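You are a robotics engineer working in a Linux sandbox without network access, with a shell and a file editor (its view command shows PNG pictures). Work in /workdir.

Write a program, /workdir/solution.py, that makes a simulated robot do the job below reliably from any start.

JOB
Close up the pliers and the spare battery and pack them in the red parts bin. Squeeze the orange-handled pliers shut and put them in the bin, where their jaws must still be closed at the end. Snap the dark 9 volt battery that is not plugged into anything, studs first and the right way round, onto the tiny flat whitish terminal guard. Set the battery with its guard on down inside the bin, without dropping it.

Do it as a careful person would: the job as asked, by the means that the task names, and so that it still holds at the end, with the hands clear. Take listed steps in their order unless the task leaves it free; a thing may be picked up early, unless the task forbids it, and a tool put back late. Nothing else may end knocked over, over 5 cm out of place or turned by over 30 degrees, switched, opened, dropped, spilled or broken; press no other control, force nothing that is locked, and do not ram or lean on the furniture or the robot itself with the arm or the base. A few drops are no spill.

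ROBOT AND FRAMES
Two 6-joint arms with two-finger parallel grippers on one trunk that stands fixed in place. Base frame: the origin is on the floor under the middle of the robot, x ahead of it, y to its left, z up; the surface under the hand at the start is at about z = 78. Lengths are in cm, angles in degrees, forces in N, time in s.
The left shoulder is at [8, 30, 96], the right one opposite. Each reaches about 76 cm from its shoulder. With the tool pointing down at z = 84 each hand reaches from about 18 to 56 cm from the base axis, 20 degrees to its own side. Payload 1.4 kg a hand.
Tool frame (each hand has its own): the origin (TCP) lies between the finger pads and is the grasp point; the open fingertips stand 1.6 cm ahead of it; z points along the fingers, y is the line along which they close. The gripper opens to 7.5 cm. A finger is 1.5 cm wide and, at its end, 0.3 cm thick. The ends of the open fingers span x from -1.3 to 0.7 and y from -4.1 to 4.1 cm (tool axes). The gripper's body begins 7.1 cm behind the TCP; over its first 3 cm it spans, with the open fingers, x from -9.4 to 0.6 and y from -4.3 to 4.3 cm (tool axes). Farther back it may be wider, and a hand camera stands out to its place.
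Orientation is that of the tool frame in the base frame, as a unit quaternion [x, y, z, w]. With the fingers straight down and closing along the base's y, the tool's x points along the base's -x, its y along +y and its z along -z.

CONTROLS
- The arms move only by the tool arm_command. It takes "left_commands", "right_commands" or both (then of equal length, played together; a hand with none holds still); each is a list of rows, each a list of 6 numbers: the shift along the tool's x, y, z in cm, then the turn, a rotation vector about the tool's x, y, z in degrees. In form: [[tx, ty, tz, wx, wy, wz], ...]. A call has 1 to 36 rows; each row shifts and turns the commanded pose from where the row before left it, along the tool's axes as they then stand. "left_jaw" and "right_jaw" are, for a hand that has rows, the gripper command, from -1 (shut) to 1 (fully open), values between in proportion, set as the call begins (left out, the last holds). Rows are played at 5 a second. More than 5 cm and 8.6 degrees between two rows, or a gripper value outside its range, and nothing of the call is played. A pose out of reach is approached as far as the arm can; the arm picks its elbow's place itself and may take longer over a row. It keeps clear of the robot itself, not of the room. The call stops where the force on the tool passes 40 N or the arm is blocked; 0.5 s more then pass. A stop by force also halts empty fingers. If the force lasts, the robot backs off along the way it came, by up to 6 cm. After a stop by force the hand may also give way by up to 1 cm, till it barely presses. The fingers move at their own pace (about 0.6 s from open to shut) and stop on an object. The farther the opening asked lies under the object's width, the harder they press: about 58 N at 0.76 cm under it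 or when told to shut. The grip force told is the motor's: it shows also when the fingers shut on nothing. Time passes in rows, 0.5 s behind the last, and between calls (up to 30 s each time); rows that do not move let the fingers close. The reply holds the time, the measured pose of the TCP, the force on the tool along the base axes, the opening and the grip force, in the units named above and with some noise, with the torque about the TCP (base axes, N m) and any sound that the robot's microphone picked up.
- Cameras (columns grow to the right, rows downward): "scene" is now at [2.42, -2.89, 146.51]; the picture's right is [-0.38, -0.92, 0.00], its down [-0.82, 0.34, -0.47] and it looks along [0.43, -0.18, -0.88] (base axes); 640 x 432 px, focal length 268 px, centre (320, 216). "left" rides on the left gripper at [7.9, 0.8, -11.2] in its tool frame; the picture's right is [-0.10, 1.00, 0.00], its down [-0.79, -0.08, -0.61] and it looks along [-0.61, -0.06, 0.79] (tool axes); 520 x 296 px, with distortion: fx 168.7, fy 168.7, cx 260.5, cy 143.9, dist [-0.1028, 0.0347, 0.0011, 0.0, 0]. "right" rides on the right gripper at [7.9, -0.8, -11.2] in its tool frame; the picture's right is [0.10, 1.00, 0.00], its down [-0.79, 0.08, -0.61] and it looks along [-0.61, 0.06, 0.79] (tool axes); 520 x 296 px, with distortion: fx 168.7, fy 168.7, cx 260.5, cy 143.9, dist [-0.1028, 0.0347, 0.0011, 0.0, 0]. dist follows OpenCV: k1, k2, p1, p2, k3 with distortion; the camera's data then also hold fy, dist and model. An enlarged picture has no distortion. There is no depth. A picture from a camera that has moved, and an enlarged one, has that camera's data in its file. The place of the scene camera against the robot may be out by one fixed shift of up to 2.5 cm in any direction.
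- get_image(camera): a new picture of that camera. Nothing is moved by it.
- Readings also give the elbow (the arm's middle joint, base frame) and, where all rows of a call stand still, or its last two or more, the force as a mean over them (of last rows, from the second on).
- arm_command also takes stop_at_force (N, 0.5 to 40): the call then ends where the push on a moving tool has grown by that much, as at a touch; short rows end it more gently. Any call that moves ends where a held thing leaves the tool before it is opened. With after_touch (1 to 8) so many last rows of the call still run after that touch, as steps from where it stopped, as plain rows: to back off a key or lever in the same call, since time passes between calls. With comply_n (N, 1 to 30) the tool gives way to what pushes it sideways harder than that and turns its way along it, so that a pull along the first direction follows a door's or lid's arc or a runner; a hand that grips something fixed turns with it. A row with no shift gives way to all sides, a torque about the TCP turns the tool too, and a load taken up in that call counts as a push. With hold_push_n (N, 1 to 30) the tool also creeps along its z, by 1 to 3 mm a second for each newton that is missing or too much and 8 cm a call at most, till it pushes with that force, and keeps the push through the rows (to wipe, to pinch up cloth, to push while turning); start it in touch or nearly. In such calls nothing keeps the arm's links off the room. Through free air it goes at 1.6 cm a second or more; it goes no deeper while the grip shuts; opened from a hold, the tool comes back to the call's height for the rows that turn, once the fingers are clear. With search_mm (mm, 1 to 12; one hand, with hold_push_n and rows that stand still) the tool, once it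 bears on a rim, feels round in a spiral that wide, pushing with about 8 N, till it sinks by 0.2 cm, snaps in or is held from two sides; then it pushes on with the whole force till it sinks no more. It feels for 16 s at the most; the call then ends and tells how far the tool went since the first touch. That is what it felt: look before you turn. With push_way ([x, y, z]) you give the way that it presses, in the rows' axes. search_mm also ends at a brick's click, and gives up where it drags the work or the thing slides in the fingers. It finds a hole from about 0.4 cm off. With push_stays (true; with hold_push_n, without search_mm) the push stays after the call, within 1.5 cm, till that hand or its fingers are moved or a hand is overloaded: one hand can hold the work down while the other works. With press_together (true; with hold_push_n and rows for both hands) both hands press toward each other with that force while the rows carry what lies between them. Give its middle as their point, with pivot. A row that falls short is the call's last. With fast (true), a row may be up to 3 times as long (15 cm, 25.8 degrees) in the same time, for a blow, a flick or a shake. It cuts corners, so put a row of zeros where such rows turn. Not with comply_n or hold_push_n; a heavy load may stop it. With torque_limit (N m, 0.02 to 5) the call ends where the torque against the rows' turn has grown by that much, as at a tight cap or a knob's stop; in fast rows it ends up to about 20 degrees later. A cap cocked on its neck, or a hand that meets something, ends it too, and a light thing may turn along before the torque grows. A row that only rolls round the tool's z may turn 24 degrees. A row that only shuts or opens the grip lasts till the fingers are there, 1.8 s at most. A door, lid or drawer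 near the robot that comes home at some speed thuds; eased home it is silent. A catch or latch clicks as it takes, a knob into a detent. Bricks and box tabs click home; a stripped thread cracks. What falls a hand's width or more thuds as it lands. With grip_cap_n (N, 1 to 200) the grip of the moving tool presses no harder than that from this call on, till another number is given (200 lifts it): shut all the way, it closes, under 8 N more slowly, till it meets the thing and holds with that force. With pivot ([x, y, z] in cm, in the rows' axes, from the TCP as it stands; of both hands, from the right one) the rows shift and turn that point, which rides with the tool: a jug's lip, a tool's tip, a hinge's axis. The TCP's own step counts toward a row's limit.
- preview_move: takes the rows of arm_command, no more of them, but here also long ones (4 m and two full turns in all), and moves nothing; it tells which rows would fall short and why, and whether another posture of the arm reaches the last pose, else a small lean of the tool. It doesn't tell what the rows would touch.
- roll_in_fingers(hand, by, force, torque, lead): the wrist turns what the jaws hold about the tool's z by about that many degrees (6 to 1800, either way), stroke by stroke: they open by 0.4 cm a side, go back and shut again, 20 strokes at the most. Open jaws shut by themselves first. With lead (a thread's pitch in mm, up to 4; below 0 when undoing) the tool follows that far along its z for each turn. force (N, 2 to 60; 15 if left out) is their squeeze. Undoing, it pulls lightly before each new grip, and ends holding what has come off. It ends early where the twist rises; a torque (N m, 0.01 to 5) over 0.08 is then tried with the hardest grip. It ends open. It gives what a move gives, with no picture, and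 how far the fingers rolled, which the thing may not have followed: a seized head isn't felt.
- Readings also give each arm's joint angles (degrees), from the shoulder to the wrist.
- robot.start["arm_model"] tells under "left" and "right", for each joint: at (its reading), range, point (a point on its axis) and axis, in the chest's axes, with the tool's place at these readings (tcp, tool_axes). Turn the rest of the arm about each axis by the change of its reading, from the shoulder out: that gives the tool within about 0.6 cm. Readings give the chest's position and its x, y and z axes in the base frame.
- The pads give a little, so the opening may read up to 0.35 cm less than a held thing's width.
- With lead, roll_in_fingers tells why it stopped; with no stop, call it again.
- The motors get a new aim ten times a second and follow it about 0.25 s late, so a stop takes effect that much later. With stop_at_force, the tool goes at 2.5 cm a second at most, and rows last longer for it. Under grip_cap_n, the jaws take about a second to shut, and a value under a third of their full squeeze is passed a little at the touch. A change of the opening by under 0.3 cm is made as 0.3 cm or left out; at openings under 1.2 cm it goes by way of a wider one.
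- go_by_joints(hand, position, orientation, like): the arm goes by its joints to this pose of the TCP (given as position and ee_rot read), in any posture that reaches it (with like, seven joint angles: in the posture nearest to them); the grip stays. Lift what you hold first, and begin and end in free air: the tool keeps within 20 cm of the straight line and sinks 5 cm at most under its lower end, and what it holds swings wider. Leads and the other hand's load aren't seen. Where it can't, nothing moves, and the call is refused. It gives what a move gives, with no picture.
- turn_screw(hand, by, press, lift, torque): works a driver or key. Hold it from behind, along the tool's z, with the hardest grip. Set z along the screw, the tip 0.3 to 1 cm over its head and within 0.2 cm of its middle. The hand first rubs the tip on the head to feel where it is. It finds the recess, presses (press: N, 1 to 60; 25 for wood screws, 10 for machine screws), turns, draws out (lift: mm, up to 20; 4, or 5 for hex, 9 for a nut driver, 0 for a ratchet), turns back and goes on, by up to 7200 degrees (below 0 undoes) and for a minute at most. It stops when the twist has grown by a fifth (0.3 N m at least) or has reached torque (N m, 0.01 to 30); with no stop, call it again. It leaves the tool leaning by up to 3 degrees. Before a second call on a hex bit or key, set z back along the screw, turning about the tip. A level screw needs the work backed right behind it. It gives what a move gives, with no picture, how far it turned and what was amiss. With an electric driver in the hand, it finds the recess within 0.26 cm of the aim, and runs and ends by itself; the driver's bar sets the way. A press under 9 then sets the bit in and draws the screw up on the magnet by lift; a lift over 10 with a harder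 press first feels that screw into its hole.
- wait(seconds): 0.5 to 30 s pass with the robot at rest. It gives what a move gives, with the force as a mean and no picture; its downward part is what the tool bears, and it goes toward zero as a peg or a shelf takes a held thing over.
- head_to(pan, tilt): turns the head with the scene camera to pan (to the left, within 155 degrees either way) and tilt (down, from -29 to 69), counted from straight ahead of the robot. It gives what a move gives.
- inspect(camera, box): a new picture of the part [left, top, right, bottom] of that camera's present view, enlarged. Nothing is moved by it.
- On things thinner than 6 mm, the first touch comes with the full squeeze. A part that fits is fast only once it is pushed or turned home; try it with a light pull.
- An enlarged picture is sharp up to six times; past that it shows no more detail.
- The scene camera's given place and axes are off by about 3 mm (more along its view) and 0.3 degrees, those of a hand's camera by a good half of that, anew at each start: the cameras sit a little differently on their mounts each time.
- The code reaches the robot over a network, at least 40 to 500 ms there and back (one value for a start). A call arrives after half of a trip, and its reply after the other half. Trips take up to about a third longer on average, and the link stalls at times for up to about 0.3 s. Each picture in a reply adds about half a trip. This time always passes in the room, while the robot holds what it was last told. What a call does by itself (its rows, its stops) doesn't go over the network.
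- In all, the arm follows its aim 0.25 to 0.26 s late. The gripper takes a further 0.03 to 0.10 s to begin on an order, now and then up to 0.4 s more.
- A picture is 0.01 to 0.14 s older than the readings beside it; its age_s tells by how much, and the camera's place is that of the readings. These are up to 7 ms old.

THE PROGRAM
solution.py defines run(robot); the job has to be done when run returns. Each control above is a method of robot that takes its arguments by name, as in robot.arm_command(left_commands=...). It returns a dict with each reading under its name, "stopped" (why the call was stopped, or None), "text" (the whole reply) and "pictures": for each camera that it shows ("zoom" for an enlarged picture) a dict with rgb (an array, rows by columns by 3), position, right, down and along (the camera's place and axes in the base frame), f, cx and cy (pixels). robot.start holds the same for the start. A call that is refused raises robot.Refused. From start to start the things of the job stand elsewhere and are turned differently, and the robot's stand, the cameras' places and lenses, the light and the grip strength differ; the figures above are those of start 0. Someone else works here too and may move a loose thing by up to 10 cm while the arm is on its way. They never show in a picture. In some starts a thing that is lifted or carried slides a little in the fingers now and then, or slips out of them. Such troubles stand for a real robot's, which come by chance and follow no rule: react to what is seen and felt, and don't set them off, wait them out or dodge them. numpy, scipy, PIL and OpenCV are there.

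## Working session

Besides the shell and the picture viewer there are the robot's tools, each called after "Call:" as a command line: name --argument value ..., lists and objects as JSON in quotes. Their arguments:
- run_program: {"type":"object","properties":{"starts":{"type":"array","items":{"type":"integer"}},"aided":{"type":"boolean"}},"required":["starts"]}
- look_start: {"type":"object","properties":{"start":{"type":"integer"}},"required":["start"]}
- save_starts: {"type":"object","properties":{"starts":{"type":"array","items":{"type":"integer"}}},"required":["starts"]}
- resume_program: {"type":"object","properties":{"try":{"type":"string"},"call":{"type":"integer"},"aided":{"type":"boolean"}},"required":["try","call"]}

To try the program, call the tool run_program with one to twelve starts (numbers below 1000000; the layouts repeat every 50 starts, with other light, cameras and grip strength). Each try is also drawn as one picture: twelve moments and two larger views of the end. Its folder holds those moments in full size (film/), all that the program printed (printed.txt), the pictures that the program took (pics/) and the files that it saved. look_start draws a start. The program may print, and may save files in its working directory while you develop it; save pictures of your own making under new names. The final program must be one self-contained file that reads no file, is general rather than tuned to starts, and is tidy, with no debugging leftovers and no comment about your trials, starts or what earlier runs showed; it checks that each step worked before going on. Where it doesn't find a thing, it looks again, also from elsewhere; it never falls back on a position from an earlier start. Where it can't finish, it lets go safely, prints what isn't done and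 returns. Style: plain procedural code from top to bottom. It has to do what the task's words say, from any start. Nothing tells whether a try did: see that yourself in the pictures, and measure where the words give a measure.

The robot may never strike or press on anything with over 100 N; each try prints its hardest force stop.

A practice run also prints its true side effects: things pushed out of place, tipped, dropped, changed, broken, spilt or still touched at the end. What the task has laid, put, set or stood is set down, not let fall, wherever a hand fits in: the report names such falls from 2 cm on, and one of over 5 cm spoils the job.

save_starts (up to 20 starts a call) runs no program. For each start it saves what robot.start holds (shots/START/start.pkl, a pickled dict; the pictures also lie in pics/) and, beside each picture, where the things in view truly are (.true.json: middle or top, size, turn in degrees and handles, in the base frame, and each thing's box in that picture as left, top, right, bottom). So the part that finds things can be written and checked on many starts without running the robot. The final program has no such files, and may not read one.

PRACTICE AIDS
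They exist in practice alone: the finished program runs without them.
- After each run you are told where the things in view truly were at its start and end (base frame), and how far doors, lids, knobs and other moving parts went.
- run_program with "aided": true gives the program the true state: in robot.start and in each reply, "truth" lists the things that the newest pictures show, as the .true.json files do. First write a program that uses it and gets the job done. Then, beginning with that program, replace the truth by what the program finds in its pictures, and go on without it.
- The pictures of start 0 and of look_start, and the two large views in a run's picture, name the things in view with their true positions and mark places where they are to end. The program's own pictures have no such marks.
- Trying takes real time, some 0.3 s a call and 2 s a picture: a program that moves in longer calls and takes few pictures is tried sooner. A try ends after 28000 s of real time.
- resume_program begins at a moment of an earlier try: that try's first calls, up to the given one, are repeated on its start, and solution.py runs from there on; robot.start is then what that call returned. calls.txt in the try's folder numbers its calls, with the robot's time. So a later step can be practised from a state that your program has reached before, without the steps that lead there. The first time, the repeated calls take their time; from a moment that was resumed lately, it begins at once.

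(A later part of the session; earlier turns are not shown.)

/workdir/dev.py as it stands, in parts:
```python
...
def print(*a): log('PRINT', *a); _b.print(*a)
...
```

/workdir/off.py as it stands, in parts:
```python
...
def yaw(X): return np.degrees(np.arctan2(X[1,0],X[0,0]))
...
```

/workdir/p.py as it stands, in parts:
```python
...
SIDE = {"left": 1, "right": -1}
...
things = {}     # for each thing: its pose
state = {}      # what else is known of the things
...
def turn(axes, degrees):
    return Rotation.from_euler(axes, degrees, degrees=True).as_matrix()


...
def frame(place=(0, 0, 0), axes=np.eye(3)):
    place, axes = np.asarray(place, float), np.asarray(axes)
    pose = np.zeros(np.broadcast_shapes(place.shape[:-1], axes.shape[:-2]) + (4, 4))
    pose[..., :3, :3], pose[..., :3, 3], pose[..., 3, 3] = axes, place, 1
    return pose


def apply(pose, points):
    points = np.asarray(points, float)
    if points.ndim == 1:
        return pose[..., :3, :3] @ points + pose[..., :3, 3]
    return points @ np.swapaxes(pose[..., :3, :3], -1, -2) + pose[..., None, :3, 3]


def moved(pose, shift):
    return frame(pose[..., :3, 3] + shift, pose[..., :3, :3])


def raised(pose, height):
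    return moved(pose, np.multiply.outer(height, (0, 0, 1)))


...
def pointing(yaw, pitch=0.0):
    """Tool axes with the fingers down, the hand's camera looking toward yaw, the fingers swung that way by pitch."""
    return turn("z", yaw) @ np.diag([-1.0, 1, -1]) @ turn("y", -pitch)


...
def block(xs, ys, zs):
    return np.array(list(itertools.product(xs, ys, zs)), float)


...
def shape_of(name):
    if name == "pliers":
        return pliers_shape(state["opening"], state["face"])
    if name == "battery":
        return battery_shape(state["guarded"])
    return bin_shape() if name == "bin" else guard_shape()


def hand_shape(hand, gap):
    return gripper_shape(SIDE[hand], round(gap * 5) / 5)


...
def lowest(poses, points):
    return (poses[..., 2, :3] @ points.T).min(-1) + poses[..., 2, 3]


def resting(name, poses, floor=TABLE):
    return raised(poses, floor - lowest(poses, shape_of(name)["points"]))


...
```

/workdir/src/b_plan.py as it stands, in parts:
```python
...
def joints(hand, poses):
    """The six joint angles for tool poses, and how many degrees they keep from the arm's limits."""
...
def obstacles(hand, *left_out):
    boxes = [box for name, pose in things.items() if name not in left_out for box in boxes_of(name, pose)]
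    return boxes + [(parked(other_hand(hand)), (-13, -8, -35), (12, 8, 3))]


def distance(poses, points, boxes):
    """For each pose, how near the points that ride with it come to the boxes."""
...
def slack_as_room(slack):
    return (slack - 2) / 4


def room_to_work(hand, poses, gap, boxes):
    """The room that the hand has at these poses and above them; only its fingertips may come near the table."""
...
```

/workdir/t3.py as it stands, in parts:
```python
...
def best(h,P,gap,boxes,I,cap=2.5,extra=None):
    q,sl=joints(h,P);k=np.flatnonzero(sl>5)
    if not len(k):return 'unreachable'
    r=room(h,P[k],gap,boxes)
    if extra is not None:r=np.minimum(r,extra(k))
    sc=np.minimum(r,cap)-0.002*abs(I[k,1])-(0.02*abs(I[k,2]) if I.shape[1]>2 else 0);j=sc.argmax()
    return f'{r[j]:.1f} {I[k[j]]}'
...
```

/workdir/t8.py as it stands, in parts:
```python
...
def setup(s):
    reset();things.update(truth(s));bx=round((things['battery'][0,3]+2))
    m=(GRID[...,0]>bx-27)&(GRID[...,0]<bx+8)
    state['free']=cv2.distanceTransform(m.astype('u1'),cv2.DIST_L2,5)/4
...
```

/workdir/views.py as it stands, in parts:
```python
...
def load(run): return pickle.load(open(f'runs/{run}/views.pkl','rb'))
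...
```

```bash
cd /workdir && python3 - <<'EOF'
import pickle
S=pickle.load(open('shots/0/start.pkl','rb'))
for j in S['arm_model']['right']['joints'] if 'joints' in S['arm_model']['right'] else S['arm_model']['right']: print(j)
EOF
cat > t9.py <<'EOF'
from t8 import *
def bestmap(s,z,rolls,gap=3.4):
    setup(s);B=things['bin'];things.pop('pliers');things.pop('guard');things.pop('battery')
    ors=block(np.arange(-180,180,15),range(-30,51,10),rolls)
    A=np.array([turn('z',y)@turn('x',r)@pointing(0,pt) for y,pt,r in ors])
    xs=np.arange(-5,5.1,1);ys=np.arange(-9,9.1,3)
    out={}
    for h in SIDE:
        M=np.zeros((len(ys),len(xs)))
        for i,y in enumerate(ys):
            for j,x in enumerate(xs):
                base=apply(B,(x,y,0.4))
                up=np.array([turn('z',a)@turn('x',r)@(0,0,z) for a,_,r in ors])
                M[i,j]=room_to_work(h,frame(base+up,A),gap,obstacles(h)).max()
        out[h]=M
    return out
for s in map(int,sys.argv[1:]):
    a=bestmap(s,4.2,(0,));b=bestmap(s,5.2,(-12,0,12))
    print(s,things['bin'][:2,3],yaw(things['bin']))
    f=lambda r:' '.join('  . ' if v<0 else f'{v:4.1f}' for v in r)
    for i in range(7): print(f(np.maximum(a['left'],a['right'])[i]),' | ',f(np.maximum(b['left'],b['right'])[i]))
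EOF
export OMP_NUM_THREADS=1 OPENBLAS_NUM_THREADS=1; (python3 t9.py 7 2 10 > o1.txt 2>&1 &  python3 t9.py 26 11 28 37 > o2.txt 2>&1; wait); cat o1.txt o2.txt
```

```text
at
range
point
axis
slides
tcp
tool_axes
7 [55. -7.] 0.0
  .    .    .   0.6  1.0  0.7  0.4  0.2   .    .    .   |    .   0.7  0.8  0.8  1.0  1.0  1.0  1.4  1.4  0.9  0.5
 0.0  0.7  1.5  1.2  1.6  2.4  1.6  0.9  0.3   .    .   |   1.1  0.9  1.5  1.4  1.6  2.6  1.9  1.9  2.1  1.5  0.5
  .   0.7  1.1  1.2  1.6  2.6  1.9  1.1  0.4   .    .   |   1.0  0.9  1.5  1.5  1.6  2.6  1.9  1.9  2.1  1.5  0.5
  .   0.5  0.2  1.2  1.6  1.9  1.4  1.0  0.1   .    .   |    .   0.7  1.5  1.5  1.6  2.4  1.9  1.9  2.1  1.5  0.5
  .    .   0.3  1.2  1.6  1.8  1.6  0.6   .    .    .   |    .   0.7  1.0  1.2  1.6  2.0  1.8  1.9  1.8  1.5  0.5
  .    .   0.3  0.6  1.3  1.1  1.2  1.0  0.3   .    .   |    .   0.5  0.5  1.2  1.5  1.3  1.2  1.3  1.3  1.2  0.5
  .    .    .    .   0.1  0.2  0.1   .    .    .    .   |    .    .    .    .   0.2  0.6  0.5  0.4  0.5  0.2   . 
2 [55. -2.] 0.0
  .    .    .   0.6  0.7  0.4  0.4  0.2   .    .    .   |    .   0.2  0.4  0.8  0.8  0.8  0.9  1.1  1.1  0.8  0.5
  .   0.7  0.2  1.2  1.6  2.1  1.6  0.9  0.3   .    .   |   0.1  0.8  1.3  1.4  1.6  2.6  1.9  1.9  2.1  1.5  0.5
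  .    .   0.2  1.2  1.6  2.6  1.9  1.1  0.4   .    .   |    .   0.7  1.5  1.5  1.6  2.6  1.9  1.9  2.1  1.5  0.5
  .    .   0.2  0.6  1.6  1.4  1.4  1.0  0.1   .    .   |    .   0.7  0.6  1.2  1.6  2.0  1.9  1.9  2.1  1.5  0.5
  .    .   0.2  0.6  1.0  0.9  0.8  0.6   .    .    .   |    .   0.4  0.5  1.2  1.0  1.7  1.8  1.6  1.8  1.5  0.5
  .    .   0.1  0.6  1.1  1.1  1.2  1.0  0.3   .    .   |    .    .   0.2  0.9  1.1  1.3  1.2  1.3  1.2  1.2  0.5
  .    .    .    .    .    .    .    .    .    .    .   |    .    .    .    .   0.2  0.2  0.0   .    .    .    . 
10 [60. -7.] 0.0
  .    .    .    .    .    .    .    .    .    .    .   |    .    .   0.1  0.3  0.8  0.8  0.8  0.9  0.8  0.8  0.5
  .    .   0.2  0.6  1.0  1.2  1.1  0.9  0.3   .    .   |    .    .   0.6  1.0  1.0  1.7  1.5  1.9  2.0  1.5  0.5
  .    .   0.2  0.6  1.0  1.0  1.9  1.1  0.4   .    .   |    .    .   0.4  1.2  1.0  1.7  1.9  1.9  2.0  1.5  0.5
  .    .    .   0.5  1.0  0.9  1.2  1.0   .    .    .   |    .    .   0.2  0.3  1.0  1.3  1.4  1.9  1.7  1.5  0.5
  .    .    .    .   0.2  0.6  0.2  0.0   .    .    .   |    .    .   0.1  0.3  1.0  1.3  1.0  1.0  1.6  1.0  0.2
  .    .    .    .    .   0.9  0.6  0.7  0.3   .    .   |    .    .    .   0.3  1.0  0.9  1.0  1.0  1.2  1.2  0.5
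  .    .    .    .    .    .    .    .    .    .    .   |    .    .    .    .    .   0.0   .    .    .    .    . 
26 [60. -2.] 0.0
  .    .    .    .    .    .    .    .    .    .    .   |    .    .    .   0.1  0.4  0.8  0.7  0.8  0.8  0.6  0.5
  .    .    .   0.6  1.0  0.9  1.1  0.9  0.3   .    .   |    .    .   0.2  0.8  1.0  1.0  1.5  1.3  2.0  1.5  0.5
  .    .    .   0.2  0.3  0.9  1.9  1.1  0.4   .    .   |    .    .   0.2  0.3  1.0  1.3  1.7  1.9  2.0  1.5  0.5
  .    .    .    .    .   0.9  1.0  0.0   .    .    .   |    .    .   0.0  0.3  1.0  0.9  0.9  1.1  1.1  1.1  0.5
  .    .    .    .    .   0.6  0.2   .    .    .    .   |    .    .    .   0.3  0.4  0.8  0.5  0.3  0.2  0.0  0.0
  .    .    .    .    .   0.1  0.1  0.7   .    .    .   |    .    .    .   0.1   .   0.8  0.4  1.0  1.1  0.2  0.2
  .    .    .    .    .    .    .    .    .    .    .   |    .    .    .    .    .    .    .    .    .    .    . 
11 [65. -7.] 0.0
  .    .    .    .    .    .    .    .    .    .    .   |    .    .    .    .    .   0.8  0.4  0.3  0.5  0.5  0.2
  .    .    .    .    .   0.6  0.4  0.3  0.3   .    .   |    .    .    .    .   0.5  0.8  0.7  1.0  0.9  1.2  0.2
  .    .    .    .    .   0.6  0.7  0.3  0.4   .    .   |    .    .    .    .    .   0.8  0.6  1.0  0.9  1.2  0.2
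  .    .    .    .    .    .   0.2   .    .    .    .   |    .    .    .    .    .   0.8  0.5  0.3   .    .    . 
  .    .    .    .    .    .   0.2   .    .    .    .   |    .    .    .    .    .   0.8  0.5  0.0   .    .    . 
  .    .    .    .    .    .    .    .    .    .    .   |    .    .    .    .    .    .   0.2  0.0   .    .    . 
  .    .    .    .    .    .    .    .    .    .    .   |    .    .    .    .    .    .    .    .    .    .    . 
28 [59.7 -1.8] 172.0
  .    .    .    .    .    .    .    .    .    .    .   |   0.2  0.5  0.5  0.5  0.7  0.6   .    .    .    .   0.0
  .    .   0.4  0.4  1.0  0.3  0.2   .    .    .    .   |   0.3  1.4  1.4  1.2  1.0  1.1  0.8  0.2   .    .    . 
  .    .   0.3  1.2  0.5  0.3   .    .    .    .    .   |   0.3  1.3  1.4  1.2  0.7  0.9  0.3  0.2   .    .    . 
  .    .    .    .   0.2  0.3   .    .    .    .    .   |    .   0.3  0.3  0.3  0.7  1.1  1.0  0.2   .    .    . 
  .    .    .   0.0  0.2  0.5  0.4   .    .    .    .   |   0.1  0.3  0.3  0.7  0.7  0.6  0.5  0.3  0.3   .    . 
  .    .    .   0.0  0.1  0.1   .    .    .    .    .   |    .    .    .   0.4  0.7  0.2  0.1   .    .    .    . 
  .    .    .    .    .    .    .    .    .    .    .   |    .    .    .    .    .    .    .    .    .    .    . 
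37 [63.9 -8. ] 176.0
  .    .    .    .    .    .    .    .    .    .    .   |    .    .   0.2   .   0.0   .    .    .    .    .    . 
  .    .    .    .   0.2   .    .    .    .    .    .   |    .    .   1.1  0.2  0.5  0.6   .    .    .    .    . 
  .    .    .    .   0.2   .    .    .    .    .    .   |   0.0   .    .   0.0  0.7  0.7   .    .    .    .    . 
  .    .    .    .   0.2  0.5   .    .    .    .    .   |    .    .    .   0.1  0.7  0.7  0.0  0.1   .    .    . 
  .    .    .   0.0  0.2  0.5   .    .    .    .    .   |    .    .    .   0.2  0.6  0.5  0.3  0.1   .    .    . 
  .    .    .    .   0.2  0.1   .    .    .    .    .   |    .    .    .   0.2  0.6  0.4   .    .    .    .    . 
  .    .    .    .    .    .    .    .    .    .    .   |    .    .    .    .    .    .    .    .    .    .    . 
```

```bash
cd /workdir && python3 - <<'EOF'
import pickle,numpy as np
S=pickle.load(open('shots/0/start.pkl','rb'))
print(np.round(S['arm_model']['right']['range'],1))
EOF
cat > t10.py <<'EOF'
from t8 import *
rng=np.random.default_rng(1)
def opt(s,h,side,way,fall,gap=7.2,pull=0):
    setup(s);state['opening']=0;things['bin']=moved(things['bin'],(-pull,0,0));B=things['bin'];[things.pop(n) for n in('pliers','guard','battery')]
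    pts=shape_of('pliers')['points'];hp=hand_shape(h,gap)['points'];bx=obstacles(h)
    mu=np.array([0,0,0,10,-4.,0]);sd=np.array([2,6,20,25,0.3,3]);best=(-99,mu)
    for it in range(14):
        P=mu+sd*rng.normal(size=(400,6));P[0]=best[1];P[:,3]=np.clip(P[:,3],-25,50);P[:,4]=np.clip(P[:,4],-4.5,-3.3);P[:,5]=np.clip(P[:,5],-5,5)
        X=frame(axes=turn('ZXY',np.c_[way+P[:,1],P[:,2],P[:,5]]));al=apply(X,pts)[...,1]
        X=resting('pliers',B@moved(X,np.c_[P[:,0],-(al.min(1)+al.max(1))/2,0*P[:,0]]),78.4)
        com=apply(X,(-4,0,0.9))[:,2]-79.3
        X=raised(X,np.maximum(fall-com,0))
        A=np.array([pointing(side,q) for q in P[:,3]])
        G=frame(np.c_[P[:,4],0*P[:,4],0.9+0*P[:,4]]-A@(-0.1,0,1.0),A)
        T=X@G
        r=np.min([distance(T,hp,bx),distance(X,pts,bx)+0.3,slack_as_room(joints(h,T)[1])+0.3,lowest(T,hp[hp[:,2]<-3])-78.4],0)-5*np.maximum(com-max(fall,1.7),0)
        o=np.argsort(-r)[:30];mu=P[o].mean(0);sd=P[o].std(0)*1.15+0.02
        if r[o[0]]>best[0]:best=(r[o[0]],P[o[0]])
    return best
for s in map(int,sys.argv[1:]):
  for fall,pull in((0,0),(1.8,0),(4,0),(0,4)):
    R=[(*opt(s,h,side,way,fall,pull=pull),h,side,way) for h in SIDE for side in(0,180) for way in(90,-90)]
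    R.sort(key=lambda r:-r[0]);print(s,fall,pull,' ; '.join(f"{r[0]:.2f} {r[1]} {r[2][0]} {r[3]} {r[4]}" for r in R[:2]),flush=True)
EOF
export OMP_NUM_THREADS=1 OPENBLAS_NUM_THREADS=1; (python3 t10.py 11 28 26 > o1.txt 2>&1 &  python3 t10.py 37 25 10 > o2.txt 2>&1; wait); cat o1.txt o2.txt
```

```text
[[-148.  173.]
 [ -88.  118.]
 [   0.    0.]
 [   2.  175.]
 [ -88.   88.]
 [   2.  178.]
 [-118.  118.]]
11 0 0 6.00 [-19.3   3.5   2.2  16.   -3.3  -4.5] r 180 -90 ; 5.87 [-18.6  -0.8  -7.2   5.4  -3.3  -4.9] r 0 90
11 1.8 0 6.00 [-18.8  20.9  10.1  22.1  -4.3   2.8] l 0 -90 ; 6.00 [-19.  -18.1  -9.7  13.8  -4.1   4.5] r 0 90
11 4 0 6.00 [-18.7   1.7  26.1  28.6  -4.4   5. ] l 0 -90 ; 6.00 [-18.6 -19.4 -20.6  38.   -3.9  -3. ] l 180 90
11 0 4 6.00 [-27.3  -9.8   0.9   9.5  -3.6  -5. ] r 0 90 ; 5.43 [-18.6  -0.1  11.4   5.3  -3.5  -5. ] l 0 -90
28 0 0 6.00 [20.1 10.6  2.3  6.1 -4.1 -5. ] l 0 90 ; 6.00 [ 20.8 -24.6   1.5  16.4  -3.8  -5. ] l 180 -90
28 1.8 0 6.00 [ 19.9 -26.1  -9.1  -1.8  -4.3  -5. ] l 0 -90 ; 6.00 [ 17.8 -16.6  -6.6  15.8  -4.4  -3.3] l 180 -90
28 4 0 6.00 [19.2  3.8  6.2  0.9 -4.5 -4.1] l 0 90 ; 6.00 [ 17.  -23.6 -29.5  -1.6  -3.4  -4.3] l 0 -90
28 0 4 6.00 [20.1  3.6  0.8  9.9 -3.4 -5. ] l 0 90 ; 6.00 [20.4 -3.9  0.9  9.3 -3.3 -5. ] r 0 -90
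26 0 0 6.00 [-22.2  24.3   0.9  13.8  -3.3  -5. ] r 180 -90 ; 5.98 [-23.8  -6.2  -0.   16.   -4.5   5. ] r 0 90
26 1.8 0 6.00 [-17.9  10.2   9.6  25.2  -4.5   4.4] l 0 -90 ; 6.00 [-17.2 -15.5 -11.6   6.6  -3.7   1. ] l 180 90
26 4 0 6.00 [-16.8  -5.8 -20.8  20.   -3.3  -1.3] l 180 90 ; 6.00 [-22.6 -10.7 -14.9  25.1  -3.8   3.1] r 0 90
26 0 4 6.00 [-23.5  -0.7  -1.2  18.   -4.3  -5. ] l 180 90 ; 5.90 [-19.1  -2.4   4.8   5.   -3.3  -4.9] l 0 -90
37 0 0 6.00 [19.5 15.4 -0.2 17.3 -3.4 -4.9] r 180 90 ; 5.92 [19.  -4.  -6.6  5.6 -3.3 -5. ] r 0 -90
37 1.8 0 6.00 [ 18.7 -12.3  -9.4   9.7  -4.3  -0.6] r 0 -90 ; 5.86 [18.4 10.   9.3 24.9 -3.8  0.4] l 0 90
37 4 0 6.00 [ 17.   -0.7 -26.3  21.5  -3.9   0.8] l 180 -90 ; 6.00 [19.1 25.9 25.2 -7.7 -3.3 -5. ] r 0 90
37 0 4 6.00 [ 19.4 -10.   -3.1  16.1  -3.3  -4.6] l 180 -90 ; 6.00 [ 20.1 -14.5  -0.2   9.1  -4.4  -5. ] r 0 -90
25 0 0 6.00 [20.4 19.1  0.7  7.7 -4.4 -5. ] l 0 90 ; 6.00 [20.6 -1.  -0.6 15.9 -3.8 -4.3] l 180 -90
25 1.8 0 6.00 [21.4  4.7  3.2 16.  -4.   4.9] l 0 90 ; 6.00 [22.2 11.9 -0.9 33.8 -4.2 -2.3] l 180 -90
25 4 0 6.00 [20.2  0.1 31.4 13.5 -4.   5. ] l 0 90 ; 6.00 [ 20.8 -24.6 -18.4  -7.4  -4.1  -0.1] l 0 -90
25 0 4 6.00 [19.4 -1.4 -1.   7.5 -4.1 -4.5] r 0 -90 ; 6.00 [20.   4.1  1.3 15.4 -4.1 -5. ] r 180 90
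10 0 0 6.00 [-20.4  23.1   1.7   7.7  -3.7  -4.7] l 0 -90 ; 6.00 [-21.5  -7.    1.6   5.3  -3.4  -5. ] r 0 90
10 1.8 0 6.00 [-18.1   9.2  11.5  15.4  -3.8   2.1] l 0 -90 ; 6.00 [-18.1  -0.8 -12.4  10.9  -3.3   0.8] l 180 90
10 4 0 6.00 [-17.5  -9.3  -6.9  40.7  -4.    5. ] r 0 90 ; 6.00 [-23.2  22.9  22.1 -15.3  -3.4  -5. ] r 0 -90
10 0 4 6.00 [-20.6  19.3   0.2   9.9  -3.8  -5. ] l 0 -90 ; 5.99 [-21.7   3.2  -0.   22.5  -3.3  -4.9] l 180 90
```

```bash
cd /workdir && sed -i 's/P\[0\]=best\[1\];/P[0]=best[1];P[:,0]=np.clip(P[:,0],-4.5,4.5);P[:,1]=np.clip(P[:,1],-25,25);/' t10.py
export OMP_NUM_THREADS=1 OPENBLAS_NUM_THREADS=1; (python3 t10.py 11 28 26 > o1.txt 2>&1 &  python3 t10.py 37 25 10 > o2.txt 2>&1; wait); cat o1.txt o2.txt
```

```text
11 0 0 0.13 [  4.5 -16.8 -25.9  28.1  -3.9  -3.8] r 0 90 ; 0.04 [ -4.2  -6.4 -33.    9.4  -4.3   5. ] l 0 90
11 1.8 0 0.29 [  3.2   2.  -30.7 -10.9  -4.    1.1] r 180 90 ; 0.15 [ 3.2 -3.3 28.9 -9.8 -4.  -0.3] r 0 -90
11 4 0 0.42 [ 3.1 -0.1 28.1 -8.  -3.7 -1.1] r 0 -90 ; 0.38 [  3.   -2.8 -26.3  -8.1  -4.1  -4.2] r 180 90
11 0 4 0.97 [  2.8  -9.9 -13.   34.5  -3.7  -3.4] r 0 90 ; 0.93 [ 0.9 -7.1  7.2 42.3 -3.8  2.7] r 180 -90
28 0 0 0.92 [ -1.5  11.4 -11.8  39.6  -3.5   5. ] l 180 -90 ; 0.57 [ -2.3   8.4 -24.2  -0.1  -4.2   3.5] r 180 -90
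28 1.8 0 0.69 [ -1.5  10.9 -12.2  50.   -4.5  -3.1] l 180 -90 ; 0.56 [ -2.3   8.4 -24.8   2.4  -3.7  -0.1] r 180 -90
28 4 0 0.59 [ -2.5   7.6 -24.2  -4.1  -3.4   3.7] r 180 -90 ; 0.40 [-2.7 -1.3 26.6 -2.4 -3.7 -2.4] l 180 90
28 0 4 0.98 [-2.3  1.8 15.9 -6.5 -3.7 -0.1] l 180 90 ; 0.97 [-2.9 10.  12.7 35.3 -4.5 -3.1] l 0 90
26 0 0 0.97 [  2.8  -9.5 -12.6  34.5  -4.4  -3.1] r 0 90 ; 0.87 [  2.6  -2.2 -17.9 -13.8  -3.9   2.3] r 180 90
26 1.8 0 0.97 [  3.1 -11.3 -12.   45.3  -4.3   1.5] r 0 90 ; 0.94 [ 0.9 -7.6  8.2 42.3 -4.5  0.9] r 180 -90
26 4 0 0.97 [  2.9 -11.6 -10.4  46.8  -4.3  -2. ] r 0 90 ; 0.93 [ 0.9 -7.5  8.  43.8 -4.3 -0.2] r 180 -90
26 0 4 0.95 [ 0.3 -1.7  2.3 37.6 -3.7 -0.5] r 180 -90 ; 0.93 [  2.2  -7.5 -10.   32.1  -3.7  -5. ] r 0 90
37 0 0 0.58 [ -2.9  -0.2 -25.1  -2.8  -3.9   0.2] r 180 -90 ; 0.53 [-3.3  3.2 26.8  7.1 -3.7  2.5] r 0 90
37 1.8 0 0.57 [ -2.7   1.9 -25.4  -2.7  -3.6  -1.1] r 180 -90 ; 0.33 [-4.   8.3 31.7  4.3 -4.5  2.5] r 0 90
37 4 0 0.20 [-3.6  1.5 31.6  8.6 -4.5  1.8] r 0 90 ; 0.11 [ -2.3   2.3 -25.1  -6.1  -3.9   0.3] r 180 -90
37 0 4 0.97 [ -2.2   0.2 -16.3   0.6  -3.7  -0.3] r 180 -90 ; 0.86 [-2.7  2.8 18.1 11.  -3.9  4.2] r 0 90
25 0 0 0.97 [-2.8  9.7 12.3 35.1 -4.4 -3.6] l 0 90 ; 0.97 [ -1.4  10.2 -12.2  42.8  -3.8  -2.4] l 180 -90
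25 1.8 0 0.97 [ -1.5  10.8 -12.1  40.9  -4.    1.5] l 180 -90 ; 0.94 [-2.8 11.  11.3 41.3 -3.8 -4.2] l 0 90
25 4 0 0.94 [ -2.6   4.6  16.  -15.8  -3.9  -2. ] l 180 90 ; 0.93 [-1.3 -5.9 10.3 26.1 -3.4  1.4] r 180 90
25 0 4 0.97 [-2.3  1.1 15.4 -5.6 -3.3  1.7] l 180 90 ; 0.97 [ -2.2   0.2 -16.1  -2.2  -4.3  -1.1] l 0 -90
10 0 0 0.96 [  2.3  -0.7 -16.4  -3.1  -4.    0.3] r 180 90 ; 0.96 [  2.8  -9.1 -13.3  32.6  -4.2  -1.3] r 0 90
10 1.8 0 0.97 [  2.8 -10.1 -11.7  41.6  -4.    0.3] r 0 90 ; 0.96 [  2.4  -1.8 -15.6 -11.7  -3.5   5. ] r 180 90
10 4 0 0.97 [  2.6  -9.5 -11.7  44.3  -3.3   5. ] r 0 90 ; 0.96 [  2.5  -2.6 -15.8 -14.1  -3.7   5. ] r 180 90
10 0 4 0.96 [ 0.3 -1.3  2.6 26.2 -3.7  0.6] r 180 -90 ; 0.93 [ 1.8 -0.1 12.3  2.7 -4.2  2.6] r 0 -90
```

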